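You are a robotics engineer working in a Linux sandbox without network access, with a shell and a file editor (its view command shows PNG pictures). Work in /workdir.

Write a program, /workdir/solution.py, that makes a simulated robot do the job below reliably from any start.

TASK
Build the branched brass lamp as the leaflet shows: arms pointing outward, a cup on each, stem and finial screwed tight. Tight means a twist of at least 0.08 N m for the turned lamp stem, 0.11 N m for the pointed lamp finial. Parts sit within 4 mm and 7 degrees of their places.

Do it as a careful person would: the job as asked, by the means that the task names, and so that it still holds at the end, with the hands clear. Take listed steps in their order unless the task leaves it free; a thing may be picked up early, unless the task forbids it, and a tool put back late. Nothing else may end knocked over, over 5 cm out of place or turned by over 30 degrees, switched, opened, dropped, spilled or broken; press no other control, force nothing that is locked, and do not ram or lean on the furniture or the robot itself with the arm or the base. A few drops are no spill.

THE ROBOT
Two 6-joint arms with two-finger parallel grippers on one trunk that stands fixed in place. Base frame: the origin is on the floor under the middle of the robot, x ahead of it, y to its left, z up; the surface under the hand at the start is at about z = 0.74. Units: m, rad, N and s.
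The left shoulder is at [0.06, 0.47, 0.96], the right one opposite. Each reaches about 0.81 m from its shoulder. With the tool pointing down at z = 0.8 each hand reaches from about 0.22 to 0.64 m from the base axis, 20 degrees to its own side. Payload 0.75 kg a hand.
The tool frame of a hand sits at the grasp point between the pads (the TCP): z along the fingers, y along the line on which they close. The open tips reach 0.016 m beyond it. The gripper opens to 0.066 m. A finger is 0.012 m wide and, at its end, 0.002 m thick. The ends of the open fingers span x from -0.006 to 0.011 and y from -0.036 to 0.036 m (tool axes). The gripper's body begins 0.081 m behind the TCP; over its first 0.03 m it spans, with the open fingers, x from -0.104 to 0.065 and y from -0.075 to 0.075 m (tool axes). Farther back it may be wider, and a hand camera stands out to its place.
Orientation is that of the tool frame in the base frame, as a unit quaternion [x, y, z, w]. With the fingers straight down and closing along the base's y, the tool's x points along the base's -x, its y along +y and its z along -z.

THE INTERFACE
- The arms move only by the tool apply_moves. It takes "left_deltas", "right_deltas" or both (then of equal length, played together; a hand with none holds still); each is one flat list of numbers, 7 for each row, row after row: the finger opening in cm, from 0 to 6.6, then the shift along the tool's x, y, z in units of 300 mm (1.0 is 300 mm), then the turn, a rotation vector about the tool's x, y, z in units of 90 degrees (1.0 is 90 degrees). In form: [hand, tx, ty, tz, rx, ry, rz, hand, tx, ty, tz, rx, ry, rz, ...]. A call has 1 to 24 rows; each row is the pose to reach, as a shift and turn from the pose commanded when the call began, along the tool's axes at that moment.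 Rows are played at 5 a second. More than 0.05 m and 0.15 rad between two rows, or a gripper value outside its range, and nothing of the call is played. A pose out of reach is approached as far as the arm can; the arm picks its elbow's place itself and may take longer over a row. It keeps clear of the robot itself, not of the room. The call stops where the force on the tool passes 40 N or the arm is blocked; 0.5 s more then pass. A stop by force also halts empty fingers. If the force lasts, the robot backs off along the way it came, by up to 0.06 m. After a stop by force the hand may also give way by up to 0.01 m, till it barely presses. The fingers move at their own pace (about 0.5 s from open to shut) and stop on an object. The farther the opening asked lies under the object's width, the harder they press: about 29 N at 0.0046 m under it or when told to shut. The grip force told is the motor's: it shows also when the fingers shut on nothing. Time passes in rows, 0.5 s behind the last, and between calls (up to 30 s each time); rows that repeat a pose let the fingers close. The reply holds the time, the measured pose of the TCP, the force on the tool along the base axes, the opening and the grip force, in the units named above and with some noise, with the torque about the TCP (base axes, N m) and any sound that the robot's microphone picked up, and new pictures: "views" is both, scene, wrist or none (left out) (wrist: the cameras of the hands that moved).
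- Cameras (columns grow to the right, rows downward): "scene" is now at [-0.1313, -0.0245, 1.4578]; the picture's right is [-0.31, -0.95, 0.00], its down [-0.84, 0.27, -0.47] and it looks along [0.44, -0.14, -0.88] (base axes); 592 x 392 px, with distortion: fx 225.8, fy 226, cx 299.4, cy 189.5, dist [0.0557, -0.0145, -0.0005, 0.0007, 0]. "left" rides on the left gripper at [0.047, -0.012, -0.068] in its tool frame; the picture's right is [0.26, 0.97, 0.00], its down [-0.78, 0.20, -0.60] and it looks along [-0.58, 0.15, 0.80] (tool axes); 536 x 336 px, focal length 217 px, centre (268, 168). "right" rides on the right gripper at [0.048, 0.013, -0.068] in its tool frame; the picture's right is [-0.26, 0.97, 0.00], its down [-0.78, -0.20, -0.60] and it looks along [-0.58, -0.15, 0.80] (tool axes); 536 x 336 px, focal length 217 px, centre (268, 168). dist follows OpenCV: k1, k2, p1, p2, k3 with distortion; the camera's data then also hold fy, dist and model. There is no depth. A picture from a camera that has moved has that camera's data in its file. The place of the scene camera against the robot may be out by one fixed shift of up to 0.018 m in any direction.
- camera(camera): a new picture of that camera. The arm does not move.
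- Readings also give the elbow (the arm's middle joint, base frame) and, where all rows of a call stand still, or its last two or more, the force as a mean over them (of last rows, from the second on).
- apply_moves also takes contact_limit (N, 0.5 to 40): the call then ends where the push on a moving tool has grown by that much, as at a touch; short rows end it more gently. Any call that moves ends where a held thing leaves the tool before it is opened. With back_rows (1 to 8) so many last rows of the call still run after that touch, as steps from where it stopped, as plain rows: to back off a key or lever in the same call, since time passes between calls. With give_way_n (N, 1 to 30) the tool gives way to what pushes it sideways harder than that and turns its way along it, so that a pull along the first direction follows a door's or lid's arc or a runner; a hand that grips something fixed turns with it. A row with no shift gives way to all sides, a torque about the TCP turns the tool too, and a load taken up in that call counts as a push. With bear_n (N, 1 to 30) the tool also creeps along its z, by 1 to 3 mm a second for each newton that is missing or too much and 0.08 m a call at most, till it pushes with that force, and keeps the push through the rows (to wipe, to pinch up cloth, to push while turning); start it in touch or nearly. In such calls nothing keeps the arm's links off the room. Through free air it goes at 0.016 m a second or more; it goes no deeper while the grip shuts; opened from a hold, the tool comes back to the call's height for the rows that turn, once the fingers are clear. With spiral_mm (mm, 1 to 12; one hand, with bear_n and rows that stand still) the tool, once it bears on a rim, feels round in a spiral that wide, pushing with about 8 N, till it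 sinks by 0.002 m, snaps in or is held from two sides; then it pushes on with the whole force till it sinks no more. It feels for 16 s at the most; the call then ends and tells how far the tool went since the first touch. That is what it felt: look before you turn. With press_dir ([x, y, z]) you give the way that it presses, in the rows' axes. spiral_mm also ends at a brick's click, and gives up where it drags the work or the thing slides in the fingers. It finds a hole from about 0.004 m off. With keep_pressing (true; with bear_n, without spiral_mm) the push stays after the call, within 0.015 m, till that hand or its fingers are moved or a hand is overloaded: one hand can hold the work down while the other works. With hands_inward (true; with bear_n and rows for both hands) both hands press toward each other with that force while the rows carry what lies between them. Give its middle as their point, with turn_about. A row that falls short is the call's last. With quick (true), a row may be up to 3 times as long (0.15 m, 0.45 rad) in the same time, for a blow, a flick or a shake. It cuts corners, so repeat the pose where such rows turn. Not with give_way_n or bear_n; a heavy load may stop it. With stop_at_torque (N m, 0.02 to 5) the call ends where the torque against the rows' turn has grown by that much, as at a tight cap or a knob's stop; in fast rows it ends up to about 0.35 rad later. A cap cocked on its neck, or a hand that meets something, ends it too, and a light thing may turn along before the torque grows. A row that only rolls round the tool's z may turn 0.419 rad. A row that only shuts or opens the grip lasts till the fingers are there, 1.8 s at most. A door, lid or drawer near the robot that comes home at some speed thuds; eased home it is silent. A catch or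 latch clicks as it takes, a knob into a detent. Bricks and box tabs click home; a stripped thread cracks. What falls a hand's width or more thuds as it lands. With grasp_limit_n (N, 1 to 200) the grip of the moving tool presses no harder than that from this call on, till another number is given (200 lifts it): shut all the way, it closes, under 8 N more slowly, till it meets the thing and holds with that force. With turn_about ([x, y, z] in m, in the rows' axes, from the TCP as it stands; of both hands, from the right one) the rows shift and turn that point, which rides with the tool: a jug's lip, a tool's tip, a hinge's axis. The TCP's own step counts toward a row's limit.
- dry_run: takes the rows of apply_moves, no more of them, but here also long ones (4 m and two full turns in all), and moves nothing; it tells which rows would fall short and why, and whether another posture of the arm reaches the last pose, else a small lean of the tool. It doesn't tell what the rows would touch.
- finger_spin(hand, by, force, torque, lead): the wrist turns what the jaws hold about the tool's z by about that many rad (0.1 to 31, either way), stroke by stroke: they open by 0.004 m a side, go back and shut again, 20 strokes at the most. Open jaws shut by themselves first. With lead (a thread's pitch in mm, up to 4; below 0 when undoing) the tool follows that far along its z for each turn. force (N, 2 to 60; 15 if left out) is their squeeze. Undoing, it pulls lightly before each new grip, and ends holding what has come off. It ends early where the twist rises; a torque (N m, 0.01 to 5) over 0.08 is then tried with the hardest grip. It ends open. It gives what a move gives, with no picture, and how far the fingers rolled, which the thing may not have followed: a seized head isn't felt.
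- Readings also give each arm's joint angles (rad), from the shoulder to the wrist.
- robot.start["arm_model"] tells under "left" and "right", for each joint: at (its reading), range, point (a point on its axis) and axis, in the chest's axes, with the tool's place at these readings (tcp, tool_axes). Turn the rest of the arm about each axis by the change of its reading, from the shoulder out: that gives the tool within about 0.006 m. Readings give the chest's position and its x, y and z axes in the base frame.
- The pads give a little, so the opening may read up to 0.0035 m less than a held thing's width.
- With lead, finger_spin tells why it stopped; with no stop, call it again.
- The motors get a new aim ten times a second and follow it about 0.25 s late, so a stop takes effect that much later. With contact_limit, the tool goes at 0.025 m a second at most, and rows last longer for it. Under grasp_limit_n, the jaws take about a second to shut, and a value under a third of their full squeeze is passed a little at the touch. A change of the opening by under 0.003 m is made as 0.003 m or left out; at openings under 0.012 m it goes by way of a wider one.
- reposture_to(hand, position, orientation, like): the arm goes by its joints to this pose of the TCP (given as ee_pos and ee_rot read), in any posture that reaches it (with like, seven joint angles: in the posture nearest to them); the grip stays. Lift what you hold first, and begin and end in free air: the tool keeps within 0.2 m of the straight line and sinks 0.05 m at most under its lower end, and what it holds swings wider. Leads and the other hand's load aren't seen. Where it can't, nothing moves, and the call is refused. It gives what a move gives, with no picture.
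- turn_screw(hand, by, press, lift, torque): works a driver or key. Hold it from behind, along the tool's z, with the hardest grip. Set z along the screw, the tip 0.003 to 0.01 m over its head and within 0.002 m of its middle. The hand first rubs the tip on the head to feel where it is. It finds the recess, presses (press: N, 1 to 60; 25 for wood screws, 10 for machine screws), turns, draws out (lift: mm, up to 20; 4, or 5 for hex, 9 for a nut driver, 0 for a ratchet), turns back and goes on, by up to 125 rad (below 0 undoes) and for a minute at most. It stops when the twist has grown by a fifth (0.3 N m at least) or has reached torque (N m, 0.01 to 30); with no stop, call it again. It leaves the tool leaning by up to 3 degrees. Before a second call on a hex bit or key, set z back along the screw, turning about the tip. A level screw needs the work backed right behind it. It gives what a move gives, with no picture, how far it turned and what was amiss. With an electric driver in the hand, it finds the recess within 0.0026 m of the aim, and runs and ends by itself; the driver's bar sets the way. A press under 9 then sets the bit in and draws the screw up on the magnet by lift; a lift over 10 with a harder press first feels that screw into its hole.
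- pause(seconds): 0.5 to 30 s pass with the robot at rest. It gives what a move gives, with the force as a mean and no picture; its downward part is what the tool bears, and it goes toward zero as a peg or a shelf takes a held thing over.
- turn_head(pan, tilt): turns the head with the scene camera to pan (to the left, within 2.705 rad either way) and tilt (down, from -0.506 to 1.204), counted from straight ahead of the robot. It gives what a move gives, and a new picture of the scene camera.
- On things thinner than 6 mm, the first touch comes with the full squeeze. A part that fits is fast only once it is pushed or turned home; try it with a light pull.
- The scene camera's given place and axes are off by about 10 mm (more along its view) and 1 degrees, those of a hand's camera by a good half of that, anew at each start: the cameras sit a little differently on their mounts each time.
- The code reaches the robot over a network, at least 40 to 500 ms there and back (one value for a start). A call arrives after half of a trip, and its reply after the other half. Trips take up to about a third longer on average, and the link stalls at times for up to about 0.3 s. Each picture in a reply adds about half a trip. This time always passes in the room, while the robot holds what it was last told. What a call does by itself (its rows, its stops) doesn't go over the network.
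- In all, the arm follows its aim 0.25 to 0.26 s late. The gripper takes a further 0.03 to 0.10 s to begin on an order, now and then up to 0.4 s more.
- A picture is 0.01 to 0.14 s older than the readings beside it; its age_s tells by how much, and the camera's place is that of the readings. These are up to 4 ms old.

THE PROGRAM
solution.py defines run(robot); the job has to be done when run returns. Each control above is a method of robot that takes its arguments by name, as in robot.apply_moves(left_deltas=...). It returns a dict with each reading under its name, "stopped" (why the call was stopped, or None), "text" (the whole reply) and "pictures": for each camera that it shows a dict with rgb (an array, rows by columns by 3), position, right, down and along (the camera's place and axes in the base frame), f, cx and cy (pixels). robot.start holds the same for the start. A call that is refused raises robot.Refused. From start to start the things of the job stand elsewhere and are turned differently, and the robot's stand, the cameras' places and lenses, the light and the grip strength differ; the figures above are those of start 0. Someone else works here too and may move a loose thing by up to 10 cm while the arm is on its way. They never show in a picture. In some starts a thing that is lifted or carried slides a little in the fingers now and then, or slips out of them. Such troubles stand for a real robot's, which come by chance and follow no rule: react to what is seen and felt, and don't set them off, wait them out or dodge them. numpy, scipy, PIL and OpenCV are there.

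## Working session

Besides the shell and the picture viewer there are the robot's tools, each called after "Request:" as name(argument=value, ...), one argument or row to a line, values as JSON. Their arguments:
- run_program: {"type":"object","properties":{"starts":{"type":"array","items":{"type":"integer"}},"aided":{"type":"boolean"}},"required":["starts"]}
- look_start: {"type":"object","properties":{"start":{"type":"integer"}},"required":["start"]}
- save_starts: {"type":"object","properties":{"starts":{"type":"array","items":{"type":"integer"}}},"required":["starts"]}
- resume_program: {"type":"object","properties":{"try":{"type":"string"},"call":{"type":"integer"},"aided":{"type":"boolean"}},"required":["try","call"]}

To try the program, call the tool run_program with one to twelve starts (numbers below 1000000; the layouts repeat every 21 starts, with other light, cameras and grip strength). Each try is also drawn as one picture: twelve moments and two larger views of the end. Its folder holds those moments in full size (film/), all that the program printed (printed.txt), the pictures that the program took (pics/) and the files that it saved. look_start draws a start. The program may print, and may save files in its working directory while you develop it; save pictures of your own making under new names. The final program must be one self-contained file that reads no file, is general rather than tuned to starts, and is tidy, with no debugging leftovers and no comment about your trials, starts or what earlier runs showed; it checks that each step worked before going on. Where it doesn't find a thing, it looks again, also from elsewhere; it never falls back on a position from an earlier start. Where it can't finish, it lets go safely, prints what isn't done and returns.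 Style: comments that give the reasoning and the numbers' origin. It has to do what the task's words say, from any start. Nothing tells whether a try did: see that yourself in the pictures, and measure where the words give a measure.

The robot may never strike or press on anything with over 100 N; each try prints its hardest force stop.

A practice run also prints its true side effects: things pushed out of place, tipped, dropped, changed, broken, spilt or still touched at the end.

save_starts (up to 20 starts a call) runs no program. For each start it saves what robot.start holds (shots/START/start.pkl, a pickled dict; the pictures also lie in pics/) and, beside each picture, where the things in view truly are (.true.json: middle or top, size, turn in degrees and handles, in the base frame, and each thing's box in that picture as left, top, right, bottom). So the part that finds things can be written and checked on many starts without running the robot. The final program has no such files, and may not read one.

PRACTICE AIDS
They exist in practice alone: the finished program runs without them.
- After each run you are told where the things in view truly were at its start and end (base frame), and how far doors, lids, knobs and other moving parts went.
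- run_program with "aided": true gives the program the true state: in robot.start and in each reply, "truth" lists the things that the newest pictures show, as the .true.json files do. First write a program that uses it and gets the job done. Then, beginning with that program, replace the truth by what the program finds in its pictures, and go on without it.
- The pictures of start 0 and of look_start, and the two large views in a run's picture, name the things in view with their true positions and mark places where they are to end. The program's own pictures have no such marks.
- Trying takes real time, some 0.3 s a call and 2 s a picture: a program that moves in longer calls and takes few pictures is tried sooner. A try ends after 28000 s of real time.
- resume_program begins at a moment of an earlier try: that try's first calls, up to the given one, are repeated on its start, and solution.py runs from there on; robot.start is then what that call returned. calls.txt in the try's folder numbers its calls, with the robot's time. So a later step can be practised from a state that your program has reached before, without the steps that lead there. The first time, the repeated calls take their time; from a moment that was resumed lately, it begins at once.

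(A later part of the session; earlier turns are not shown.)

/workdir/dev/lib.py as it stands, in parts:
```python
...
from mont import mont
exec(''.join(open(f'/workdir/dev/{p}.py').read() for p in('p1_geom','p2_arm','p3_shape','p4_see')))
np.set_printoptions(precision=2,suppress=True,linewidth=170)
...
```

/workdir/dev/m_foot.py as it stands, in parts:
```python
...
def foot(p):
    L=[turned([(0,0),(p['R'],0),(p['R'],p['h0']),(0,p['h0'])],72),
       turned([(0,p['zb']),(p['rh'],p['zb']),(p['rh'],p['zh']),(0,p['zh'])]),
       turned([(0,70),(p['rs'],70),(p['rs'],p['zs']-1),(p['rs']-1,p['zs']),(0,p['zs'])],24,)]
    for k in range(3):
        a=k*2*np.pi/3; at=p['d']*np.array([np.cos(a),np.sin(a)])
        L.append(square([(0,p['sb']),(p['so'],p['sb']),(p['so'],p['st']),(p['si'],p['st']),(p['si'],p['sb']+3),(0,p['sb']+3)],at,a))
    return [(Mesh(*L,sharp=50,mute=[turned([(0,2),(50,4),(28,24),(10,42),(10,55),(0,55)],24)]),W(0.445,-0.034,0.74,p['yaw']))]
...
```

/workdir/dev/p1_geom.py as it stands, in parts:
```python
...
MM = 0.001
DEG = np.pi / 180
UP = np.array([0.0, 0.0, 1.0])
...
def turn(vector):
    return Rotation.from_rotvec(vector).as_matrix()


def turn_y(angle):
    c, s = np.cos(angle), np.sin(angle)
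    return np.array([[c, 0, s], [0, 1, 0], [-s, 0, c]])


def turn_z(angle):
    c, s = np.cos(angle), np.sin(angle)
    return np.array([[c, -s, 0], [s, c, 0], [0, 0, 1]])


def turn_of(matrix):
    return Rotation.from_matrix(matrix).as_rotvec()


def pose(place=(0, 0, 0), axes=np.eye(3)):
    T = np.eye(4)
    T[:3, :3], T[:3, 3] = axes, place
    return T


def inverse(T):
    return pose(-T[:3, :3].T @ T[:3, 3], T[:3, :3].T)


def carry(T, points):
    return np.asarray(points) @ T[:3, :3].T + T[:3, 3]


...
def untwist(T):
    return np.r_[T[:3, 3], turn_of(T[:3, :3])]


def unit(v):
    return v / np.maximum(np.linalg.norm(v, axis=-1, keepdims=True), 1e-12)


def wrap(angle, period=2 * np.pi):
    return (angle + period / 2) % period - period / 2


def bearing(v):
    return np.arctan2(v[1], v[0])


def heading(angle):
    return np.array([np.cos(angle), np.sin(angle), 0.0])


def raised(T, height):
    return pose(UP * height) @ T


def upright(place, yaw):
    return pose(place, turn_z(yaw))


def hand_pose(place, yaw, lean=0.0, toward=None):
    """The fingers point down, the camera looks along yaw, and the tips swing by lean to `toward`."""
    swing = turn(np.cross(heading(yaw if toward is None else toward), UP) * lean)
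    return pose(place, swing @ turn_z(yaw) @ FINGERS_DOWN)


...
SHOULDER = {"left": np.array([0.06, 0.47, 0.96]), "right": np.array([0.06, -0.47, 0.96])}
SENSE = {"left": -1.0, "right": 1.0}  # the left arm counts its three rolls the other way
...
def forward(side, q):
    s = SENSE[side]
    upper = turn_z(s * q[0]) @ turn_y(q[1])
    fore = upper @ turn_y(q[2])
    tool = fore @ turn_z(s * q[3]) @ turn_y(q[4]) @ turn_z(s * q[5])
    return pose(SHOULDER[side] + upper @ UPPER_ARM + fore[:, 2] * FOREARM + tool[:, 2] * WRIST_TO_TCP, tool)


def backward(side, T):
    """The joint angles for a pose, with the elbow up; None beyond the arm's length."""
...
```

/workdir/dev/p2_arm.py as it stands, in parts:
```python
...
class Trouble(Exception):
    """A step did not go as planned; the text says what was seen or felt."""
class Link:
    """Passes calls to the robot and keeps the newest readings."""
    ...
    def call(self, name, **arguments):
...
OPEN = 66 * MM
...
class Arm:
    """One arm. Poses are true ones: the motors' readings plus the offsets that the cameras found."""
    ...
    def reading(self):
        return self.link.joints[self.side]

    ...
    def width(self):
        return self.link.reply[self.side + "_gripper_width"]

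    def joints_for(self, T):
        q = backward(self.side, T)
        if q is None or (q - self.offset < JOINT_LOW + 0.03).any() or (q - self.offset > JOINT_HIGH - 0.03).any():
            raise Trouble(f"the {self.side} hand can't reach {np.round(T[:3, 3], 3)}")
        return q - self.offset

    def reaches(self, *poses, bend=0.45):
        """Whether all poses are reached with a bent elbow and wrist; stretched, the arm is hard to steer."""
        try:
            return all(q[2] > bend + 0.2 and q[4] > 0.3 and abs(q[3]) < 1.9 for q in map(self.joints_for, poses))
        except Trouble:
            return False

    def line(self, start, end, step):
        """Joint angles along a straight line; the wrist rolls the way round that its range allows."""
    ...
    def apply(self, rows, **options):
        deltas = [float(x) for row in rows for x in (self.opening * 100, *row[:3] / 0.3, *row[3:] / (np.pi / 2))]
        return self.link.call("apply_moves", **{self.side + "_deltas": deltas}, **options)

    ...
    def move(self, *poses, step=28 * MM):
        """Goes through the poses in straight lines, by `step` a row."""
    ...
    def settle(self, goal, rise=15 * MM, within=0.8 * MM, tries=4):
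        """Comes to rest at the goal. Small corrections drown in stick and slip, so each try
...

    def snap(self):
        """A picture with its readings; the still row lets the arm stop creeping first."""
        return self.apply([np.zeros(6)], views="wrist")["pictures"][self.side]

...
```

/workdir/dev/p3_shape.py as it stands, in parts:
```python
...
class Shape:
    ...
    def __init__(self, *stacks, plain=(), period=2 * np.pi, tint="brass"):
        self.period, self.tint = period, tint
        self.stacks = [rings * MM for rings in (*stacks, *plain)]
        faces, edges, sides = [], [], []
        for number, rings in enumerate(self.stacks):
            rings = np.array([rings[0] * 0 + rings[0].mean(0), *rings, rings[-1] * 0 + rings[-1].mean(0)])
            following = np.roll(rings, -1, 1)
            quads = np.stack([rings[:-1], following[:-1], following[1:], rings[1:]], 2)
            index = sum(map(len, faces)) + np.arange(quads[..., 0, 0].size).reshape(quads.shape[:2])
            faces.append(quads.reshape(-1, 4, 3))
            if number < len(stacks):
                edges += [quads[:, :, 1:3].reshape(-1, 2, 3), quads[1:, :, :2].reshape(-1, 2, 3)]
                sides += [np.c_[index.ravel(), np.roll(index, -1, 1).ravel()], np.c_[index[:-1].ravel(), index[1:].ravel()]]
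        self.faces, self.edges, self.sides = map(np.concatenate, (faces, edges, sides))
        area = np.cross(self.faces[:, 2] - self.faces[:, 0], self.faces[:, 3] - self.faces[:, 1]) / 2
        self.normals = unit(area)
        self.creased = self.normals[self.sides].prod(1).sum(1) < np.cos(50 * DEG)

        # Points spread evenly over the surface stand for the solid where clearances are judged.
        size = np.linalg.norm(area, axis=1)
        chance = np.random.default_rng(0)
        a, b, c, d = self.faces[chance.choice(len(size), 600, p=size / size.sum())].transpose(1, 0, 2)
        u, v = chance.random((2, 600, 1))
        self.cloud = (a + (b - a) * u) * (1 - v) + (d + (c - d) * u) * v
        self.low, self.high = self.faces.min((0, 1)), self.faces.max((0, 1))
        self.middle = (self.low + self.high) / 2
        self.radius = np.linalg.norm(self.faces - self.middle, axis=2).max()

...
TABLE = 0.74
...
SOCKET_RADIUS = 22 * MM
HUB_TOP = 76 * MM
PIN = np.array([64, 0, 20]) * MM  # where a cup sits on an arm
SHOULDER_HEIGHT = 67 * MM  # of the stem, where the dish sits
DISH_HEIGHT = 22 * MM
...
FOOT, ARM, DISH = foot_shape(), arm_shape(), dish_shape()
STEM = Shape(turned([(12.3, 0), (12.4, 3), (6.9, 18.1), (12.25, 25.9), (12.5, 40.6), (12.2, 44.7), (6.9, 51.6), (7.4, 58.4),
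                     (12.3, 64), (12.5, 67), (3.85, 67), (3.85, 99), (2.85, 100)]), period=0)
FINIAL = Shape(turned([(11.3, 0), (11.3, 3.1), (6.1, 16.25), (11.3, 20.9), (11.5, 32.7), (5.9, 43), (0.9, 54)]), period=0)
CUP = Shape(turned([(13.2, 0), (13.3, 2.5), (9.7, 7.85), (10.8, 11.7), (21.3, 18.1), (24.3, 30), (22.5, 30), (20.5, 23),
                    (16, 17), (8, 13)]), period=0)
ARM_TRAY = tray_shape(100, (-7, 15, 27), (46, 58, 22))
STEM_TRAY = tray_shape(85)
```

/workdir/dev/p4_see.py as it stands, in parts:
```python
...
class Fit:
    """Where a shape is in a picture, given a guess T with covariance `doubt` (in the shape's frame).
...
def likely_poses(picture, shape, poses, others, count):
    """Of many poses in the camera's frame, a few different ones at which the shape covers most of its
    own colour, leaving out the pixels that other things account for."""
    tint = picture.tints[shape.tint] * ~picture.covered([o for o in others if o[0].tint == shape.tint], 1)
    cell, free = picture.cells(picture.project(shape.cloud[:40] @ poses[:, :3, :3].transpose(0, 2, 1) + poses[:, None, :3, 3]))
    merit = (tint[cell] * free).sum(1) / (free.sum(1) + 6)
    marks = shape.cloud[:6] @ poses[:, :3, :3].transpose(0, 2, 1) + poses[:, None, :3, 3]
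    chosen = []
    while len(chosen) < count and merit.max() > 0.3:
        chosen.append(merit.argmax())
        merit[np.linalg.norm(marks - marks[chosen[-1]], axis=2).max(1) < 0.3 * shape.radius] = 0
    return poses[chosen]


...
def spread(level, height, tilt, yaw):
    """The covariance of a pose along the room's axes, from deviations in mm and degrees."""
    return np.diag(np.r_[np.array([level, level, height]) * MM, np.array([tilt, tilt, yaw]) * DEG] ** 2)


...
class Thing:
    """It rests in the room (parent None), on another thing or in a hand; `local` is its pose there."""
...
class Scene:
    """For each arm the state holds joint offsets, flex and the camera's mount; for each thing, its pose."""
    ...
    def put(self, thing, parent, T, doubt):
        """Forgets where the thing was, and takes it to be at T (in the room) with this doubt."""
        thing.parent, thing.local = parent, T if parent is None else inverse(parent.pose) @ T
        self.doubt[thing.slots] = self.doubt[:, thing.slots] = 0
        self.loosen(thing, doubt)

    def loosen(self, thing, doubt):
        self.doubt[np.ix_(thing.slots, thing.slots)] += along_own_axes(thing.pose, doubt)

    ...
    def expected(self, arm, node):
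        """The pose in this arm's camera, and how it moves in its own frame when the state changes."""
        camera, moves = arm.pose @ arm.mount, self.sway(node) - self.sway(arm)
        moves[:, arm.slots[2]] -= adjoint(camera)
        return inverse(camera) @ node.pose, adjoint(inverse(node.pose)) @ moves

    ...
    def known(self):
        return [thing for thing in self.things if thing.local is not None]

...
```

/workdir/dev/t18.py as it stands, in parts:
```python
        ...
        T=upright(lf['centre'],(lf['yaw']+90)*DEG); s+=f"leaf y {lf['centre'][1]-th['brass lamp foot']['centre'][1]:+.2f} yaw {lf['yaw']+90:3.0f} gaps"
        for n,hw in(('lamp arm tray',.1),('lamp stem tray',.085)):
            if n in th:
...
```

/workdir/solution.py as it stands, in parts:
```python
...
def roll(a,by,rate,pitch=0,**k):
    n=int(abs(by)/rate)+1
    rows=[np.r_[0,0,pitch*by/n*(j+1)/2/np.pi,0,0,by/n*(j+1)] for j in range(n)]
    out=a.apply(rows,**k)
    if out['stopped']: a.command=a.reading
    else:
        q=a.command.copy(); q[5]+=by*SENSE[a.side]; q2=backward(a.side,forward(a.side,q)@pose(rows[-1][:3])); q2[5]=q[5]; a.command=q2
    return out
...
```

```bash
cd /workdir/dev && cat e5.py e7.py e8.py | cut -c1-220; grep -h -i -E "tight|roll|Tz" ../runs/011_start0/printed.txt ../runs/012_start0/printed.txt | cut -c1-170 | tail -32
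```

```text
def run(robot):
    x=X(robot)
    try:
        rng=np.random.default_rng(1); D=[]
        for h,sg in (('right',-1),('left',1)):
            x.go(h,tool([0.30,0.30*sg,1.0]))
        for h,sg in (('right',-1),('left',1)):
            for c,yaw in (([0.33,0.0,0.93],50),([0.52,0.22,0.93],20),([0.40,0.3,0.9],0)):
                c=np.array(c)*[1,sg,1]
                x.go(h,tool(c,-sg*yaw)); q0=x.qof(h,tool(c,-sg*yaw))
                for i in range(12):
                    d=rng.choice([-1,1],6)*rng.uniform(0.01,0.045,6)*[0.6,1,1,1,1,1]
                    qa=x.qof(h,x.goal[h]); qb=q0+d; before=x.q(h)
                    n=[2,6][i%2]
                    x.playq(h,[qa+(qb-qa)*(k+1)/n for k in range(n)])
                    D.append(np.r_[h=='left',n,qa,qb,before,x.q(h)])
            x.go(h,tool([0.30,0.30*sg,1.0]))
        np.save('D.npy',np.array(D))
    finally: x.save()
def main(robot):
    T=wound(R,tool([0.335,-0.007,0.827+0.039+0.006],60),-2.85)
    R.move(raised(T,0.03)); R.settle(T); show(R,'over',T); shot(R,'own','foot','turned')
    R.move(raised(T,-0.017),step=0.002); show(R,'down',T); shot(R,'own','foot','turned')
    for stroke in range(4):
        for part in range(2):
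            q0=R.reading[5]
            o=roll(R,2.85,0.2,0.0015,stop_at_torque=0.15); show(R,'turn %.3f lag %.1f'%(R.reading[5]-q0,(R.command-R.reading)[5]*1e3)); t=shot(R,'own','foot','turned')
            if o['stopped']: break
        R.grip(OPEN)
        if o['stopped']: break
        roll(R,-5.7,0.4); show(R,'back'); t=shot(R,'own','turned')[0]
        T=wound(R,tool(np.array(t['centre'])+[0,0,-0.01]),-2.85); R.settle(T,rise=0.012); show(R,'settled',T)
        R.grip(0); show(R,'shut')
    shot(R,'own','foot','turned')
def main(robot):
    R.grip(0); 
    for d in [-0.03]*3+[-0.05]*4+[0.05]*4+[0.04]*16:
        roll(R,d,0.03); o=link.call('pause',seconds=0.6)
        link.tag='own'; t={x['name'].split()[-1]:x['yaw'] for x in link.call('camera',camera='right')['truth']}
        print('%.2f q %.3f lag %.1f Tz %.2f'%(d,R.reading[5],(R.command-R.reading)[5]*1e3,o['right_wrist_torque'][2]),t['foot'],t['stem'],[l for l in (link.log[-3][2]['text']+'\n'+o['text']).split('\n') if not l.startswi
    R.grip(OPEN)
33 turn 2.848 lag 5.5 r t121 [335.1  -7.2 857. ]  F [0.1, 1.3, 4.5] Tz 0.05 w 0.024 
36 back r t127 [335.1  -9.1 852.3]  F [0.1, -0.1, 0.5] Tz -0.03 w 0.0659 
41 settled r t138 [334.1  -7.4 855.5] err [-0.9 -0.4 -0.5] deg [-0.  -0.   0.3] F [0.1, 1.7, 3.0] Tz -0.02 w 0.0659 
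42 shut r t140 [334.7  -7.7 854.6]  F [0.1, 2.5, 1.9] Tz -0.03 w 0.0243 
43 turn 1.803 lag 0.0 r t143 [335.   -6.8 854.2]  F [1.7, 3.0, 3.7] Tz -0.18 w 0.024 stopped in row 11 (right hand): the torque grew by the amount asked; the commanded po
-0.03 q -0.984 lag -23.4 Tz -0.19 -90.0 94.0 []
-0.03 q -1.014 lag -23.6 Tz -0.20 -90.0 96.0 []
-0.03 q -1.042 lag -25.7 Tz -0.20 -90.0 98.0 []
-0.05 q -1.098 lag -19.7 Tz -0.20 -90.0 101.0 []
-0.05 q -1.150 lag -17.5 Tz -0.15 -90.0 104.0 []
-0.05 q -1.197 lag -20.5 Tz -0.15 -90.0 107.0 []
-0.05 q -1.251 lag -16.2 Tz -0.12 -90.0 110.0 []
0.05 q -1.225 lag 7.7 Tz 0.10 -90.0 108.0 []
0.05 q -1.181 lag 14.1 Tz 0.10 -90.0 106.0 []
0.05 q -1.136 lag 18.4 Tz 0.12 -90.0 103.0 []
0.05 q -1.088 lag 21.1 Tz 0.13 -90.0 101.0 []
0.04 q -1.047 lag 19.3 Tz 0.16 -90.0 98.0 []
0.04 q -1.005 lag 17.7 Tz 0.16 -90.0 96.0 []
0.04 q -0.970 lag 23.1 Tz 0.17 -90.0 94.0 []
0.04 q -0.928 lag 21.0 Tz 0.14 -90.0 92.0 []
0.04 q -0.896 lag 29.0 Tz 0.21 -90.0 92.0 []
0.04 q -0.864 lag 36.4 Tz 0.29 -90.0 92.0 []
0.04 q -0.826 lag 38.6 Tz 0.32 -90.0 92.0 []
0.04 q -0.796 lag 48.5 Tz 0.43 -90.0 92.0 []
0.04 q -0.763 lag 56.1 Tz 0.49 -90.0 92.0 []
0.04 q -0.705 lag 37.6 Tz 0.33 -93.0 89.0 []
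0.04 q -0.664 lag 37.1 Tz 0.33 -95.0 88.0 []
0.04 q -0.630 lag 42.6 Tz 0.35 -95.0 88.0 []
0.04 q -0.590 lag 42.6 Tz 0.37 -95.0 87.0 []
0.04 q -0.552 lag 44.3 Tz 0.35 -97.0 86.0 []
0.04 q -0.504 lag 36.8 Tz 0.29 -97.0 86.0 []
0.04 q -0.464 lag 36.7 Tz 0.26 -97.0 86.0 []
```

```bash
cd /workdir/dev && python3 - <<'E'
s=open('p3_shape.py').read()
s=s.replace('''        a, b, c, d = self.faces[chance.choice(len(size), 600, p=size / size.sum())].transpose(1, 0, 2)
        u, v = chance.random((2, 600, 1))''','''        count = int(np.clip(size.sum() / (4 * MM) ** 2, 300, 3000))
        a, b, c, d = self.faces[chance.choice(len(size), count, p=size / size.sum())].transpose(1, 0, 2)
        u, v = chance.random((2, count, 1))''')
open('p3_shape.py','w').write(s)
s=open('p4_see.py').read()
s=s.replace("    merit = (tint[cell] * free).sum(1) / (free.sum(1) + 6)\n","    merit = (tint[cell] * free).sum(1) / (free.sum(1) + 6) * (free.mean(1) > 0.7)\n")
open('p4_see.py','w').write(s)
s=open('p2_arm.py').read()
s=s.replace('''    def snap(self):''','''    def roll(self, by, rate, pitch=0.0, **options):
        """Rolls the wrist alone, by `rate` a row, sinking by `pitch` for each turn. Tells whether it was stopped."""
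        n = int(abs(by) / rate) + 1
        rows = [np.array([0, 0, pitch * a / (2 * np.pi), 0, 0, a]) for a in by * np.arange(1, n + 1) / n]
        if self.apply(rows, **options)["stopped"]:
            self.command = self.reading
            return True
        sunk = backward(self.side, forward(self.side, self.command) @ pose(rows[-1][:3]))
        self.command = np.r_[sunk[:5], self.command[5] + SENSE[self.side] * by]
        return False

    def snap(self):''')
open('p2_arm.py','w').write(s)
E
cat > p5_room.py <<'E'


# ----------------------------------------------------------------------------
# Keeping clear of things
# ----------------------------------------------------------------------------

def hand_boxes(width):
    """The hand as boxes (lower corner, upper corner) in the tool frame."""
    half = width / MM / 2
    finger = [(-4, 9, 0, 4, 9, 16), (-8, 11, 1, 9, -3, 9), (-14, 16, 2, 16, -20, -3), (-27, 21, 3, 22, -70, -20)]
    boxes = [(x0, x1, *sorted([side * (half + y0), side * (half + y1)]), z0, z1)
             for x0, x1, y0, y1, z0, z1 in finger for side in (1, -1)]
    boxes += [(-22, 22, -75, 75, -95, -70),  # the rail that the fingers run on
              (22, 68, -40, 40, -130, -62),  # the camera
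              (-104, 45, -50, 50, -140, -92),  # the motor and its bracket
              (-50, 50, -50, 50, -250, -140)]  # the wrist
    return np.reshape(boxes, (-1, 3, 2)).transpose(0, 2, 1) * MM


class Room:
    """Distances from a hand, and what it holds, to the table and to a cloud of points."""
    FAR = 30 * MM

    def __init__(self, cloud, width, held=None, local=None):
        self.cloud = cloud
        self.bodies = [(np.eye(4), hand_boxes(width))]
        if held is not None:
            self.bodies.append((local, np.array([[held.low, held.high]])))

    def at(self, T):
        gap = self.FAR
        for local, boxes in self.bodies:
            U = T @ local
            middle, half = boxes.mean(1), (boxes[:, 1] - boxes[:, 0]) / 2
            lowest = (carry(U, middle)[:, 2] - half @ abs(U[2, :3])).min()
            points = carry(inverse(U), self.cloud[self.cloud[:, 2] > lowest - self.FAR])
            points = points[((points > boxes.min((0, 1)) - self.FAR) & (points < boxes.max((0, 1)) + self.FAR)).all(1)]
            outside = abs(points[:, None] - middle) - half
            apart = np.linalg.norm(np.maximum(outside, 0), axis=2) + np.minimum(outside.max(2), 0)
            gap = min(gap, lowest - TABLE, apart.min(initial=gap))
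        return gap


def drawn_in(arm, T):
    """The pose, brought toward the shoulder as far as the arm needs."""
    inward = unit((SHOULDER[arm.side] - T[:3, 3]) * [1, 1, 0])
    for distance in np.arange(0, 0.25, 0.01):
        if arm.reaches(pose(inward * distance) @ T, bend=0.4):
            return pose(inward * distance) @ T
    return T


def best_route(arm, goal, room):
    """The shortest of a few routes (straight, over the top, round by the shoulder's side) that keeps clear."""
    start, best = arm.pose, None
    routes = [[goal]]
    for height in max(start[2, 3], goal[2, 3]) + np.array([0, 0.03, 0.06, 0.1, 0.15]):
        first, last = (drawn_in(arm, raised(T, height - T[2, 3])) for T in (start, goal))
        aside = pose((first + last)[:3, 3] / 2 + 0.1 * unit((SHOULDER[arm.side] - last[:3, 3]) * [1, 1, 0]), first[:3, :3])
        routes += [[first, last, goal], [first, aside, last, goal]]
    # The arm cuts corners and sags by some mm, so a route should be 20 mm clear, or as clear as its ends.
    ends = room.at(start), room.at(goal)
    for route in routes:
        try:
            path = [forward(arm.side, q + arm.offset) for a, b in zip([start] + route, route) for q in arm.line(a, b, 15 * MM)]
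        except Trouble:
            continue
        away = [np.linalg.norm(np.array(path)[:, :3, 3] - T[:3, 3], axis=1) for T in (start, goal)]
        wanted = np.minimum(20 * MM, np.minimum(ends[0] + 0.3 * away[0], ends[1] + 0.3 * away[1]))
        gaps = np.array([room.at(T) for T in path])
        cost = len(path) + 8 * max(0, (wanted - gaps).max()) / MM
        if gaps.min() > min(5 * MM, *ends) - 1.5 * MM and (best is None or cost < best[0]):
            best = cost, route
            if (wanted - gaps).max() < MM:
                break
    if best is None:
        raise Trouble(f"the {arm.side} hand has no free way to {np.round(goal[:3, 3], 3)}")
    return best[1]
E
cat > p6_job.py <<'E'


# ----------------------------------------------------------------------------
# The job
# ----------------------------------------------------------------------------

class Part(Thing):
    """`anchor` is the point of it that comes to `pad` (tool frame) between the fingers, where it is `width` wide.
    The hand may look along any of `spins` and lean by any of `leans` about the line on which it closes.
    It goes on `base` at `seat`, and first meets its peg or socket `entry` above that."""

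    def __init__(self, name, shape, anchor, width, spins, leans, pad=(0, 0, 0), base=None, seat=None, entry=0, tight=None):
        super().__init__(name, shape)
        self.width, self.base, self.seat, self.entry, self.tight = width * MM, base, seat, entry * MM, tight
        self.grips = [(hand_pose(np.array(anchor) * MM, spin * DEG, lean * DEG) @ pose(-np.array(pad) * MM), abs(lean))
                      for spin in spins for lean in leans]

    @property
    def goal(self):
        return self.base.pose @ self.seat


ALL_ROUND = range(0, 360, 15)
THREAD_PITCH = 1.25 * MM

# Upright hands reach 0.58 m from their shoulders, so only near the robot's middle can both work on the lamp.
# With a socket toward the left shoulder, no arm hangs over the robot's platform or needs a roll that the wrist lacks.
SITE = upright([0.282, 0.012, TABLE], 120 * DEG)
PLATFORM_EDGE, PLATFORM_TOP = 0.19, 0.83
PARK = {"left": hand_pose([0.32, 0.38, 1.02], -20 * DEG), "right": hand_pose([0.32, -0.38, 1.02], 20 * DEG)}


def spaced(xs, ys, yaws, rest):
    """The pose `rest`, turned by each yaw and brought to each x and y."""
    poses = np.repeat([[upright([0, 0, 0], yaw) @ rest for yaw in yaws]], len(xs) * len(ys), 0)
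    poses[:, :, :2, 3] += np.reshape(np.meshgrid(xs, ys), (2, -1)).T[:, None]
    return poses.reshape(-1, 4, 4)


def misfit(T, goal):
    """How far a pose is from its goal: sideways, upward, and in tilt."""
    shift = T[:3, 3] - goal[:3, 3]
    return np.hypot(*shift[:2]), shift[2], np.linalg.norm(np.cross(T[:3, 2], goal[:3, 2]))


class Job:
    def __init__(self, robot):
        self.link = Link(robot)
        self.left, self.right = Arm(self.link, "left"), Arm(self.link, "right")
        small, wide = (0, 6, -6, 12, -12, 20, -20, 30, -30), (0, 8, -8, 15, -15, 22, -22, 30, -30, 40, -40)
        self.foot = Part("foot", FOOT, (0, 0, 82.5), 7.7, ALL_ROUND, wide, pad=(2.5, 0, 10))
        self.stem = Part("stem", STEM, (0, 0, 40), 25, ALL_ROUND, small,
                         base=self.foot, seat=pose(UP * HUB_TOP), entry=11, tight=0.08)
        self.dish = Part("dish", DISH, (0, 0, 25), 21.5, ALL_ROUND, small[:5],
                         base=self.stem, seat=pose(UP * SHOULDER_HEIGHT), entry=33)
        self.finial = Part("finial", FINIAL, (0, 0, 36), 23, ALL_ROUND, small,
                           base=self.stem, seat=pose(UP * (SHOULDER_HEIGHT + DISH_HEIGHT)), entry=11, tight=0.11)
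        # An arm is held by its flat sides, with the camera over the pin and so away from the stem.
        self.branches = [Part(f"arm {k + 1}", ARM, (20, 0, 21), 10, (180,), (0,), base=self.foot, entry=19,
                              seat=upright(SOCKET_RADIUS * heading(k * 120 * DEG) + UP * HUB_TOP, k * 120 * DEG)) for k in range(3)]
        self.cups = [Part(f"cup {k + 1}", CUP, (0, 0, 36), 48, ALL_ROUND, small, base=branch, seat=pose(PIN), entry=10)
                     for k, branch in enumerate(self.branches)]
        self.arm_tray = Part("arm tray", ARM_TRAY, (-5, 98, 10), 4, (0, 180), wide, pad=(2.5, 0, 13))
        self.stem_tray = Thing("stem tray", STEM_TRAY)
        self.parts = [self.stem, *self.branches, *self.cups, self.dish, self.finial]
        self.scene = Scene([self.left, self.right], [self.arm_tray, self.stem_tray, self.foot, *self.parts])
        self.packing = {  # where the kit's trays hold their parts (mm)
            self.arm_tray: [*[(p, (4, y, 27), 0) for p, y in zip(self.branches, (55, 0, -55))],
                            *[(p, (-60, y, 5), 0) for p, y in zip(self.cups, (62, 0, -62))]],
            self.stem_tray: [(self.stem, (58, 40, 5), 0), (self.finial, (58, -40, 5), 0), (self.dish, (-42, 0, 5), np.pi)]}
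        self.leaflet = 0.6
        self.done = []

    # -- getting about --------------------------------------------------------

    def held_by(self, arm):
        return next((thing for thing in self.scene.things if thing.parent is arm), None)

    def room(self, arm, but=(), width=None, held=None, local=None):
        """Besides the things there are the robot's platform and the leaflet, which leans back by about 25 degrees."""
        y, s = np.reshape(np.meshgrid(np.arange(-0.7, 0.5, 0.015), np.arange(0, 0.2, 0.015)), (2, -1))
        clouds = [np.c_[PLATFORM_EDGE - s, y, PLATFORM_TOP + 0 * s], np.c_[PLATFORM_EDGE + 0 * s, y, PLATFORM_TOP - s],
                  np.c_[self.leaflet + 0.55 * s, y, TABLE + 1.4 * s]]
        if held is None and self.held_by(arm):
            held, local = self.held_by(arm), self.held_by(arm).local
        clouds += [carry(t.pose, t.shape.cloud) for t in self.scene.known() if t is not held and t not in but]
        return Room(np.concatenate(clouds), arm.width if width is None else width, held and held.shape, local)

    def travel(self, arm, goal, but=()):
        arm.move(*best_route(arm, goal, self.room(arm, but)))

    def park(self, arm):
        if np.linalg.norm(arm.pose[:3, 3] - PARK[arm.side][:3, 3]) > 0.03:
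            self.travel(arm, PARK[arm.side])

    def take_turn(self, arm):
        """One hand works at a time: near the other one, the robot leaves out moves."""
        self.park(self.left if arm is self.right else self.right)

    # -- looking --------------------------------------------------------------

    def look(self, arm, *things):
        """Takes a picture, and gives those of the things that it shows where they were expected."""
        picture = self.scene.picture(arm)
        return [thing for thing in things if self.scene.check(arm, picture, thing)]

    def view(self, arm, target, distance, swing=0.0):
        """Brings the target into the half of the picture that the fingers leave free, 18 degrees off the tool's axis."""
        yaw = bearing(target - SHOULDER[arm.side]) + swing
        for lean in np.array([12, 20, 30, 40, 50]) * DEG:
            T = hand_pose([0, 0, 0], yaw, lean)
            T[:3, 3] = target - carry(T, arm.mount[:3, 3] + distance * turn_y(-18 * DEG)[:, 2])
            if arm.reaches(T):
                break
        self.travel(arm, drawn_in(arm, T))

    def resting_poses(self, thing, middle, reach):
        step = min(10 * MM, thing.shape.radius / 5)
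        xs, ys = (c + np.arange(-reach, reach + MM, step) for c in middle[:2])
        if thing in self.packing:
            return spaced(xs, ys, np.arange(-48, 49, 8) * DEG, pose(UP * TABLE))
        return spaced(xs, ys, np.arange(0, thing.shape.period + 1e-3, 15 * DEG), pose(UP * (TABLE + (thing is not self.foot) * 2.5 * MM)))

    def find(self, arm, thing, near=None):
        """Searches for a thing from several sides; first for what it stood on, which may have been moved with it."""
        near = thing.place if near is None else near
        for swing, distance in ((0, 0.3), (-35, 0.26), (35, 0.26), (0, 0.38), (-70, 0.3), (70, 0.3)):
            self.view(arm, np.r_[near[:2], TABLE], distance, swing * DEG)
            picture = self.scene.picture(arm)
            under = thing
            while isinstance(under.parent, Thing):
                under = under.parent
            for each in dict.fromkeys((under, thing)):
                found = each.local is not None and self.scene.check(arm, picture, each)
                if not found:
                    flat = each in self.packing or each is self.foot
                    found = self.scene.hunt(arm, picture, each, self.resting_poses(each, near, 0.22),
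                                            spread(0, 0.3, 0.2, 0) if flat else spread(0, 3, 2, 0))
            if found:
                return
        raise Trouble(f"the {thing.name} can't be found")

    def survey(self):
        """Each hand finds how its camera sits and where its tray is; the foot, seen by both, ties them together."""
        for arm in (self.left, self.right):
            self.park(arm)
        for arm, tray, y in ((self.left, self.arm_tray, 0.13), (self.right, self.stem_tray, -0.32)):
            self.take_turn(arm)
            self.scene.picture(arm, calibrate=True)
            self.find(arm, tray, np.array([0.51, y]))
            for part, place, yaw in self.packing[tray]:
                self.scene.put(part, tray, tray.pose @ upright(np.array(place) * MM, yaw), spread(2, 0.5, 1, 2))
            self.view(arm, tray.place, 0.24, SENSE[arm.side] * -30 * DEG)
            self.look(arm, tray, *[part for part, _, _ in self.packing[tray]])
            # The foot stands between the trays.
            self.find(arm, self.foot, self.foot.place if self.foot.local is not None else tray.place - [0.02, 0.23, 0])
        self.leaflet = 20 * MM + max(carry(tray.pose, tray.shape.cloud)[:, 0].max() for tray in self.packing)

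    # -- taking hold ----------------------------------------------------------

    def choose_grip(self, arm, part, goals, opening=OPEN, lift=45 * MM):
        """The hand's pose on the part and the best of the part's goals: within reach and clear of things
        at both ends, with as little lean and wrist roll as can be."""
        here, choices = self.room(arm, [part], opening), []
        for grip, lean in part.grips:
            T = part.pose @ grip
            if arm.reaches(T, raised(T, lift)):
                choices.append((lean + 2 * abs(arm.joints_for(T)[5]), grip))
        best = None
        for cost, grip in sorted(choices, key=lambda choice: choice[0]):
            if best and cost > best[0]:
                break
            gap = here.at(part.pose @ grip)
            end = gap > 0 and self.choose_end(arm, part, grip, goals, opening)
            if end and (not best or cost + crowding(gap) + end[0] < best[0]):
                best = cost + crowding(gap) + end[0], grip, end[1]
        if best is None:
            raise Trouble(f"the {arm.side} hand has no way to take the {part.name}")
        return best[1:]

    def choose_end(self, arm, part, grip, goals, opening=OPEN):
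        room, best = self.room(arm, [part], opening), None
        room.bodies = room.bodies[:1]
        ends = [(2 * abs(arm.joints_for(goal @ grip)[5]), goal) for goal in goals
                if arm.reaches(goal @ grip, raised(goal @ grip, part.entry + 12 * MM), bend=0.4)]
        for cost, goal in sorted(ends, key=lambda end: end[0]):
            if best and cost > best[0]:
                break
            gap = room.at(goal @ grip)
            if gap > 0 and (not best or cost + crowding(gap) < best[0]):
                best = cost + crowding(gap), goal
        return best

    def seats(self, part):
        """The part's seat, and for a round one all its turns."""
        return [part.goal @ upright([0, 0, 0], a * DEG) for a in (ALL_ROUND if part.shape is not ARM else [0])]

    def grasp(self, arm, part, goals, opening=OPEN):
        """Closes the fingers on the part, looking at it from ever closer. Gives the goal that suits the grip."""
        for _ in range(4):
            grip, goal = self.choose_grip(arm, part, goals, opening)
            if arm.opening != OPEN:
                arm.grip(OPEN)
            self.travel(arm, drawn_in(arm, raised(part.pose @ grip, 55 * MM)))
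            if part in self.look(arm, *filter(None, [part.parent, part])) and arm.reaches(part.pose @ grip, bend=0.3):
                break
            self.find(arm, part)
        else:
            raise Trouble(f"the {part.name} isn't where it is looked for")
        arm.opening = opening
        self.close_on(arm, part, lambda: part.pose @ grip)
        return goal

    def close_on(self, arm, part, aim):
        for _ in range(3):
            arm.settle(aim())
            if part not in self.look(arm, part):
                raise Trouble(f"the {part.name} isn't between the fingers")
            miss = abs(untwist(inverse(aim()) @ arm.pose))
            if miss[1] < 1 * MM and miss[:3].max() < 2 * MM and miss[3:].max() < 1.5 * DEG:
                break
        arm.grip(0)
        if not self.holds(arm, part):
            raise Trouble(f"the fingers closed to {arm.width / MM:.1f} mm on the {part.name}")

    @staticmethod
    def holds(arm, part):
        """The pads give, so the opening reads up to 3.5 mm less than the width."""
        return max(1.5 * MM, part.width - 5 * MM) < arm.width < part.width + 2.5 * MM

    def let_go(self, arm, rise=45 * MM):
        arm.grip(OPEN)
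        arm.move(drawn_in(arm, raised(arm.pose, rise)))

    # -- moving the foot and the tray -----------------------------------------

    def shift(self, arm, thing, goals, opening, lifted):
        """Takes a thing along the table to one of the goals, and looks where it has got to."""
        goal = self.grasp(arm, thing, goals, opening)
        start, grip = thing.pose, inverse(thing.pose) @ arm.pose
        try:
            if lifted:
                # The soft joints sag by some 25 mm under the foot; each move makes up for most of the last one's sag.
                for _ in range(5):
                    arm.move(raised(start @ grip, 9 * MM), step=4 * MM)
                    if arm.pose[2, 3] > (start @ grip)[2, 3] + 5 * MM:
                        break
                corner = pose([goal[0, 3], start[1, 3], TABLE], start[:3, :3])
                arm.move(*[raised(T @ grip, 7 * MM) for T in (corner, goal)], step=12 * MM)
                for _ in range(3):
                    arm.move(raised(goal @ grip, -2 * MM), step=3 * MM)
            else:
                arm.move(goal @ grip, step=8 * MM)
                arm.move(goal @ grip)
        finally:
            now = arm.pose @ inverse(grip)
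            self.scene.put(thing, None, upright([*now[:2, 3], TABLE], bearing(now[:3, 0])), spread(6, 0.3, 0.2, 7))
            arm.grip(opening)
            arm.move(drawn_in(arm, raised(arm.pose, 50 * MM)))
            arm.grip(OPEN)
        self.find(arm, thing)

    def place_foot(self):
        """Brings the foot to the site; its three sockets are alike, so the nearest third of a turn will do."""
        for _ in range(4):
            yaw = wrap(bearing(self.foot.pose[:3, 0]) - bearing(SITE[:3, 0]), FOOT.period)
            if misfit(self.foot.pose, SITE)[0] < 9 * MM and abs(yaw) < 12 * DEG:
                return
            self.take_turn(self.right)
            goal = upright(SITE[:3, 3], bearing(self.foot.pose[:3, 0]) - yaw)
            self.shift(self.right, self.foot, [goal], OPEN, lifted=True)
        raise Trouble("the foot doesn't get to where both hands reach it")

    def in_reach(self, tray_pose, margin):
        """Whether the left hand could lift the arms out with the tray at this pose, and `margin` farther off."""
        away = pose(unit((tray_pose[:3, 3] - SHOULDER["left"]) * [1, 1, 0]) * margin)
        return all(self.left.reaches(raised(away @ tray_pose @ part.local @ part.grips[0][0], 45 * MM))
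                   for part in self.branches if part.parent is self.arm_tray)

    def fetch_tray(self):
        """An arm can only go into its socket from an upright hand. Where that doesn't reach, the tray is drawn nearer."""
        for _ in range(4):
            if self.in_reach(self.arm_tray.pose, 0):
                return
            x, y = self.arm_tray.place[:2]
            goals = (upright([max(min(x, 0.47), x - 0.25 * by), y + by, TABLE], 3 * DEG) for by in np.arange(0.02, 0.35, 0.01))
            goal = next((T for T in goals if self.in_reach(T, 12 * MM)), None)
            if goal is None:
                break
            self.take_turn(self.left)
            self.shift(self.left, self.arm_tray, [goal], 20 * MM, lifted=False)
        raise Trouble("the arms can't be brought within reach")

    def return_tray(self, home):
        """Pushes the tray back; it stops up to 15 mm short and beyond, to pass clear of the lamp's foot."""
        goal = pose([np.clip(0.505 - home[0, 3], 0, 0.012), 0.012, 0]) @ home
        for _ in range(4):
            if misfit(self.arm_tray.pose, home)[0] < 32 * MM and abs(wrap(bearing(self.arm_tray.pose[:3, 0]) - bearing(home[:3, 0]))) < 18 * DEG:
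                return
            self.take_turn(self.left)
            self.shift(self.left, self.arm_tray, [goal], 20 * MM, lifted=False)
        raise Trouble("the arm tray isn't back in its place")

    # -- putting parts together -----------------------------------------------

    def lamp(self):
        return [self.foot] + [part for part in self.done if part.shape in (STEM, ARM)]

    def pick(self, arm, part):
        self.grasp(arm, part, self.seats(part))
        self.scene.put(part, arm, part.pose, spread(1.5, 1.5, 2.5, 2))
        arm.move(raised(arm.pose, 28 * MM), step=5 * MM)
        self.look_at_held(arm, part)

    def look_at_held(self, arm, part, *others):
        """A held part may slide at any time, so its pose in the hand is found afresh in each picture."""
        if not self.holds(arm, part):
            raise Trouble(f"the {part.name} has slipped out of the fingers")
        picture = self.scene.picture(arm)
        for doubt in (spread(0.7, 0.7, 1, 0.7), spread(4, 5, 8, 4)):
            self.scene.loosen(part, doubt)
            if self.scene.check(arm, picture, part):
                return [thing for thing in others if self.scene.check(arm, picture, thing)]
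        raise Trouble(f"the {part.name} isn't seen in the hand")

    def insert(self, arm, part):
        """Lines the held part up over its seat and lowers it; tells how far above its seat it stopped."""
        end = self.choose_end(arm, part, inverse(part.local), self.seats(part))
        if not end:
            raise Trouble(f"the {part.name} is held so that it can't be brought to its seat")
        spin = inverse(part.goal) @ end[1]

        def over(height):
            return raised(part.goal @ spin, height) @ inverse(part.local)

        # The held part hides its seat, so the lamp is first looked at from beside, on the camera's side.
        beside = over(part.entry + 30 * MM)
        beside = drawn_in(arm, pose(beside[:3, 1] * SENSE[arm.side] * (part.shape.radius + 20 * MM)) @ beside)
        self.travel(arm, beside)
        if self.foot not in self.look_at_held(arm, part, *self.lamp()):
            raise Trouble("the lamp isn't where it was")
        self.travel(arm, drawn_in(arm, over(part.entry + 15 * MM)))
        for _ in range(5):
            arm.settle(over(part.entry + 4 * MM), rise=10 * MM, within=0.5 * MM)
            self.look_at_held(arm, part, *self.lamp())
            off, _, tilt = misfit(part.pose, part.goal)
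            if off < 0.6 * MM and tilt < 1 * DEG:
                break
        arm.move(over(-2 * MM), step=2 * MM)
        self.look_at_held(arm, part, *self.lamp())
        return misfit(part.pose, part.goal)[1]

    def inspect(self, arm, part):
        """Finds a part's pose on the lamp afresh; gives how far it is from its seat."""
        self.scene.put(part, part.base, part.pose, spread(2, 3, 3, 4))
        if part not in self.look(arm, *self.lamp(), part):
            self.find(arm, part)
        return misfit(part.pose, part.goal)

    def mount(self, arm, part):
        self.take_turn(arm)
        self.pick(arm, part)
        self.insert(arm, part)
        self.scene.put(part, part.base, part.pose, spread(1, 1, 1, 1))
        self.let_go(arm)
        self.inspect(arm, part)
        if part.tight:
            self.screw(arm, part)
        self.done.append(part)

    def twist_felt(self, arm):
        return self.link.call("pause", seconds=0.5)[arm.side + "_wrist_torque"][2]

    def screw(self, arm, part):
        """Turns the part in strokes of nearly a whole turn, each from a fresh, centred grip."""
        def wound_back():
            T = hand_pose(carry(part.pose, part.grips[0][0][:3, 3]), 0)
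            return T @ pose(axes=turn_z(-2.8 - SENSE[arm.side] * (backward(arm.side, T)[5] - arm.offset[5])))

        self.travel(arm, drawn_in(arm, raised(wound_back(), 30 * MM)), but=[part])
        for _ in range(12):
            self.close_on(arm, part, wound_back)
            start, tight = arm.reading[5], False
            if arm.roll(5.3, 0.225, THREAD_PITCH, stop_at_torque=0.15):
                tight = self.tighten(arm, part)
            turned_by = abs(arm.reading[5] - start)
            arm.grip(OPEN)
            arm.roll(-turned_by, 0.4)
            self.scene.loosen(part, spread(0.3, 1, 0.5, 0))
            self.scene.loosen(self.foot, spread(1, 0, 0, 5 if tight else 1))
            self.look(arm, *self.lamp(), part)
            if tight:
                arm.move(drawn_in(arm, raised(arm.pose, 45 * MM)))
                return
        raise Trouble(f"the {part.name} doesn't get tight")

    def tighten(self, arm, part):
        """Turns on in small steps. The twist rises slowly to a hard stop, where the foot turns along at about
        0.3 N m, which keeps the thread from being overdone. The wrist's own friction is about 0.05 N m."""
        beyond = 0
        while SENSE[arm.side] * arm.reading[5] < 2.92:
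            arm.roll(0.045, 0.03)
            felt = self.twist_felt(arm) - 0.05
            beyond += felt > part.tight + 0.07
            if beyond >= 6 or felt > part.tight + 0.18:
                return True
        return False

    def build(self):
        self.survey()
        home = self.arm_tray.pose
        self.fetch_tray()
        self.place_foot()
        self.mount(self.right, self.stem)
        for part in self.branches + self.cups:
            self.mount(self.left, part)
        self.return_tray(home)
        for part in (self.dish, self.finial):
            self.mount(self.right, part)
        self.park(self.right)


def crowding(gap):
    """What a narrow gap costs, in degrees of lean."""
    return 3 * max(0, 10 - gap / MM)


def run(robot):
    job = Job(robot)
    try:
        job.build()
    except Trouble as trouble:
        print("Not done:", trouble)
E
cat > dbg.py <<'E'


import pickle, time, traceback
np.set_printoptions(precision=1,suppress=True,linewidth=170)
LOG=[]; T0=time.process_time(); STATE={}
_call=Link.call
def _logcall(s,name,**k):
    o=_call(s,name,**k); LOG.append((name,k,o)); STATE['truth']=o.get('truth') or STATE.get('truth')
    ex=[l for l in o['text'].split('\n') if l and not l.startswith(('left','right','time','chest','head','picture','Pic'))]
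    if o.get('stopped') or any('sound' in l or 'heard' in l or 'allow' in l or 'short' in l for l in ex): print(f'  #{len(LOG)} {name}',(o.get('stopped') or '')[:70],' | '.join(ex)[:200])
    return o
Link.call=_logcall
_Fit=Fit.__init__
def _fit(s,*a,**k): _Fit(s,*a,**k); STATE['fit']=s
Fit.__init__=_fit
KEY={'foot':'foot','stem':'turned','dish':'dish','finial':'finial','arm':'curved','cup':'cup','arm tray':'arm tray','stem tray':'stem tray'}
def truth_of(t):
    c=carry(t.pose,t.shape.middle); L=[x for x in STATE.get('truth') or [] if KEY[t.name.rstrip(' 123')] in x['name']]
    if not L: return ''
    x=min(L,key=lambda x:np.linalg.norm(c-x['centre'])); return f" err{(c-x['centre'])*1e3} tilt {x['tilt']}"
_pic=Scene.picture
def _picture(s,arm,calibrate=False):
    N=arm.mount; STATE['pics']=STATE.get('pics',[]); p=_pic(s,arm,calibrate)
    STATE['pics'].append(dict(call=len(LOG),side=arm.side,width=arm.width,mount=arm.mount,items=[]))
    print(f"#{len(LOG)} pic{len(STATE['pics'])-1} {arm.side[0]} t{arm.link.reply['time']:.0f} at{arm.pose[:3,3]*1e3} w{arm.width*1e3:.1f} F{arm.link.reply[arm.side+'_ft_force']}",f"mount{untwist(inverse(N)@arm.mount)[:3]*1e3} {STATE['fit'].match:.2f}" if calibrate else '')
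    return p
Scene.picture=_picture
def _after(s,arm,t,ok,T,tag):
    f=STATE['fit']; d=untwist(inverse(T)@f.T)*np.repeat([1e3,1/DEG],3) if T is not None else ''
    STATE['pics'][-1]['items'].append((t.name,f.T if tag=='check' or t.local is None else inverse(arm.pose@arm.mount)@t.pose,ok))
    rel=''
    if ok and getattr(t,'base',None) and t.base.local is not None and np.linalg.norm(t.place-t.goal[:3,3])<0.06:
        e=inverse(t.goal)@t.pose; rel=f" SEAT{e[:3,3]*1e3}{turn_of(e[:3,:3])/DEG if t.shape is ARM else e[:2,2]/DEG}"
    print(f"     {tag} {t.name} {'ok' if ok else 'NO'} m{f.match:.2f} n{f.count} d{d}{truth_of(t) if ok else ''}{rel}")
_check,_hunt=Scene.check,Scene.hunt
def check(s,arm,p,t):
    T=s.expected(arm,t)[0]; ok=_check(s,arm,p,t); _after(s,arm,t,ok,T,'check'); return ok
def hunt(s,arm,p,t,*a):
    ok=_hunt(s,arm,p,t,*a); _after(s,arm,t,ok,None,'hunt'); return ok
Scene.check,Scene.hunt=check,hunt
def traced(cls,name,show=False):
    f=getattr(cls,name)
    def g(s,*a,**k):
        if not show: print(f"== #{len(LOG)} {name}",*[x.name for x in a if isinstance(x,Thing)],f'cpu{time.process_time()-T0:.0f}')
        r=f(s,*a,**k)
        if show: print(f'   {name} ->',r)
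        return r
    setattr(cls,name,g)
for n in ('survey','shift','pick','insert','screw','find','inspect','press','recover','review'):
    if hasattr(Job,n): traced(Job,n)
traced(Job,'twist_felt',True)
def run(robot):
    job=Job(robot); STATE['job']=job
    try: globals().get('main',lambda j:j.run() if hasattr(j,'run') else j.build())(job)
    except Exception: print(traceback.format_exc()[-900:])
    finally:
        print('offsets',job.left.offset/DEG,job.right.offset/DEG,'calls',len(LOG),'pics',len(STATE.get('pics',[])),f'cpu{time.process_time()-T0:.0f}')
        pickle.dump(dict(start=robot.start,log=LOG,pics=STATE.get('pics')),open('dbg.pkl','wb'))
E
cat > mk.sh <<'E'
cd /workdir/dev; cat p1_geom.py p2_arm.py p3_shape.py p4_see.py p5_room.py p6_job.py "$@" > ../solution.py; python3 -c "import ast;ast.parse(open('../solution.py').read())"
E
sed -i "s/('p1_geom','p2_arm','p3_shape','p4_see')/('p1_geom','p2_arm','p3_shape','p4_see','p5_room','p6_job')/" lib.py
cat > e13.py <<'E'
def main(j):
    j.survey(); j.fetch_tray(); j.place_foot(); j.mount(j.right,j.stem); j.mount(j.left,j.branches[0])
E
sh mk.sh dbg.py e13.py; df -h /workdir | tail -1
```

```text
/dev/vda        252G  1.8G   80G   3% /
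```

Request:
run_program(
  starts=[1],
  aided=true,
)

```text
start 1: the program ran to its end; ended at 43 s after 20 calls; force stops 0; side effects: none; picture: runs/019_start1/film.png
truly, at the start (base frame, m): brass lamp foot middle [0.444, -0.23, 0.783], turned -107.0 degrees; curved lamp arm middle [0.537, 0.065, 0.773], turned -5.0 degrees; small lamp cup middle [0.439, 0.081, 0.76], turned -95.0 degrees; curved lamp arm middle [0.532, 0.01, 0.773], turned -5.0 degrees; small lamp cup middle [0.433, 0.019, 0.76], turned -95.0 degrees; curved lamp arm middle [0.527, -0.045, 0.773], turned -5.0 degrees; small lamp cup middle [0.427, -0.042, 0.76], turned -95.0 degrees; five-spout lamp dish middle [0.451, -0.421, 0.756], turned -90.0 degrees; turned lamp stem middle [0.552, -0.381, 0.795], turned -90.0 degrees; pointed lamp finial middle [0.551, -0.461, 0.772], turned -90.0 degrees; lamp arm tray middle [0.493, 0.014, 0.753], turned -95.0 degrees; lamp stem tray middle [0.493, -0.421, 0.748], turned -90.0 degrees
truly, at the end (base frame, m): brass lamp foot middle [0.444, -0.231, 0.783], turned -107.0 degrees; curved lamp arm middle [0.566, -0.047, 0.773], turned -25.0 degrees; small lamp cup middle [0.478, 0.0, 0.76], turned -114.0 degrees; curved lamp arm middle [0.543, -0.097, 0.773], turned -24.0 degrees; small lamp cup middle [0.453, -0.056, 0.76], turned -114.0 degrees; curved lamp arm middle [0.52, -0.148, 0.773], turned -25.0 degrees; small lamp cup middle [0.422, -0.111, 0.76], turned -112.0 degrees; five-spout lamp dish middle [0.451, -0.421, 0.756], turned -90.0 degrees; turned lamp stem middle [0.552, -0.381, 0.795], turned -90.0 degrees; pointed lamp finial middle [0.551, -0.461, 0.772], turned -90.0 degrees; lamp stem tray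 middle [0.493, -0.421, 0.748], turned -90.0 degrees; rosewood cloth box middle [0.517, 0.615, 0.768], turned -90.0 degrees; lamp arm tray middle [0.508, -0.081, 0.753], turned -114.0 degrees
 12.3, 0.9] 
     check arm tray NO m0.16 n481 d[-8.3 -8.1 15.3 -2.1 -1.1  1. ]
     check arm 1 NO m0.35 n76 d[13.5  7.1  3.7 -1.4  1.6  1.1]
     check arm 2 NO m0.16 n80 d[-5.   0.1 -8.  -0.2  1.8  0.8]
     check arm 3 NO m0.37 n94 d[33.9  4.5  2.8  1.8 -0.6  1.7]
     check cup 1 NO m0.25 n118 d[  2.6  -3.9 -16.5  -1.9   1.   -0.6]
     check cup 2 NO m0.20 n128 d[24.2 10.   1.4  0.8 -0.9  0.5]
     check cup 3 NO m0.33 n89 d[-1.7 11.8 -5.7  3.3  0.8  0.2]
== #9 find foot cpu3
#11 pic4 l t23 at[484.4 -98.4 874. ] w66.0 F[-3.6, 17.0, 3.4] 
     hunt foot ok m0.22 n67 d err[  18.7 -183.2    0.5] tilt 0
#13 pic5 r t29 at[ 318.7 -381.8 1020.3] w66.0 F[4.4, 1.3, 2.6] mount[-1.3  0.6  6.5] 0.96
== #13 find stem tray cpu4
#15 pic6 r t32 at[ 422.5 -357.   943. ] w66.0 F[-4.0, -1.3, 0.6] 
     hunt stem tray ok m0.21 n263 d err[ -6.2 -18.5  -2. ] tilt 0
#17 pic7 r t37 at[ 425.1 -419.7  893. ] w66.0 F[1.5, 0.1, 2.2] 
     check stem tray ok m0.73 n358 d[ 0.8  0.5 -4.7 -1.8  1.2  0.1] err[-1.4 -8.  -2. ] tilt 0
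     check stem NO m0.00 n0 d[-3.4  0.5 -1.3 -1.9 -0.4  0.1]
     check finial ok m0.90 n39 d[-3.   0.1 -0.3 -0.8  0.6 -0. ] err[-3.3 -6.7 -0.1] tilt 0
     check dish ok m0.94 n127 d[ 5.  -1.4  2.3  1.8 -0.1 -0.1] err[ -6.  -10.9   0.6] tilt 0
== #17 find foot cpu5
#19 pic8 r t40 at[ 370.9 -435.1  949.3] w66.0 F[5.7, 2.1, 0.1] 
     check foot NO m0.31 n188 d[ 14.4 -63.3  -0.2  -0.6   2.  -16.1]
     hunt foot ok m0.69 n179 d err[-5.2 -3.3  0.4] tilt 0
== #20 shift arm tray cpu6
~~~~~~~~~~~~~~~~~~~~~~~~~^^^^^
  File "solution.py", line 1355, in main
    j.survey(); j.fetch_tray(); j.place_foot(); j.mount(j.right,j.stem); j.mount(j.left,j.branches[0])
                ~~~~~~~~~~~~^^
  File "solution.py", line 1153, in fetch_tray
    self.shift(self.left, self.arm_tray, [goal], 20 * MM, lifted=False)
    ~~~~~~~~~~^^^^^^^^^^^^^^^^^^^^^^^^^^^^^^^^^^^^^^^^^^^^^^^^^^^^^^^^^
  File "solution.py", line 1340, in g
    r=f(s,*a,**k)
  File "solution.py", line 1101, in shift
    goal = self.grasp(arm, thing, goals, opening)
  File "solution.py", line 1063, in grasp
    grip, goal = self.choose_grip(arm, part, goals, opening)
                 ~~~~~~~~~~~~~~~~^^^^^^^^^^^^^^^^^^^^^^^^^^^
  File "solution.py", line 1040, in choose_grip
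    raise Trouble(f"the {arm.side} hand has no way to take the {part.name}")
<run_path>.Trouble: the left hand has no way to take the arm tray

offsets [-0.4 -4.6 -3.1 -1.   7.8 -4. ] [ 0.5  0.2 -0.2 -2.1  1.8  0.9] calls 20 pics 9 cpu6
```

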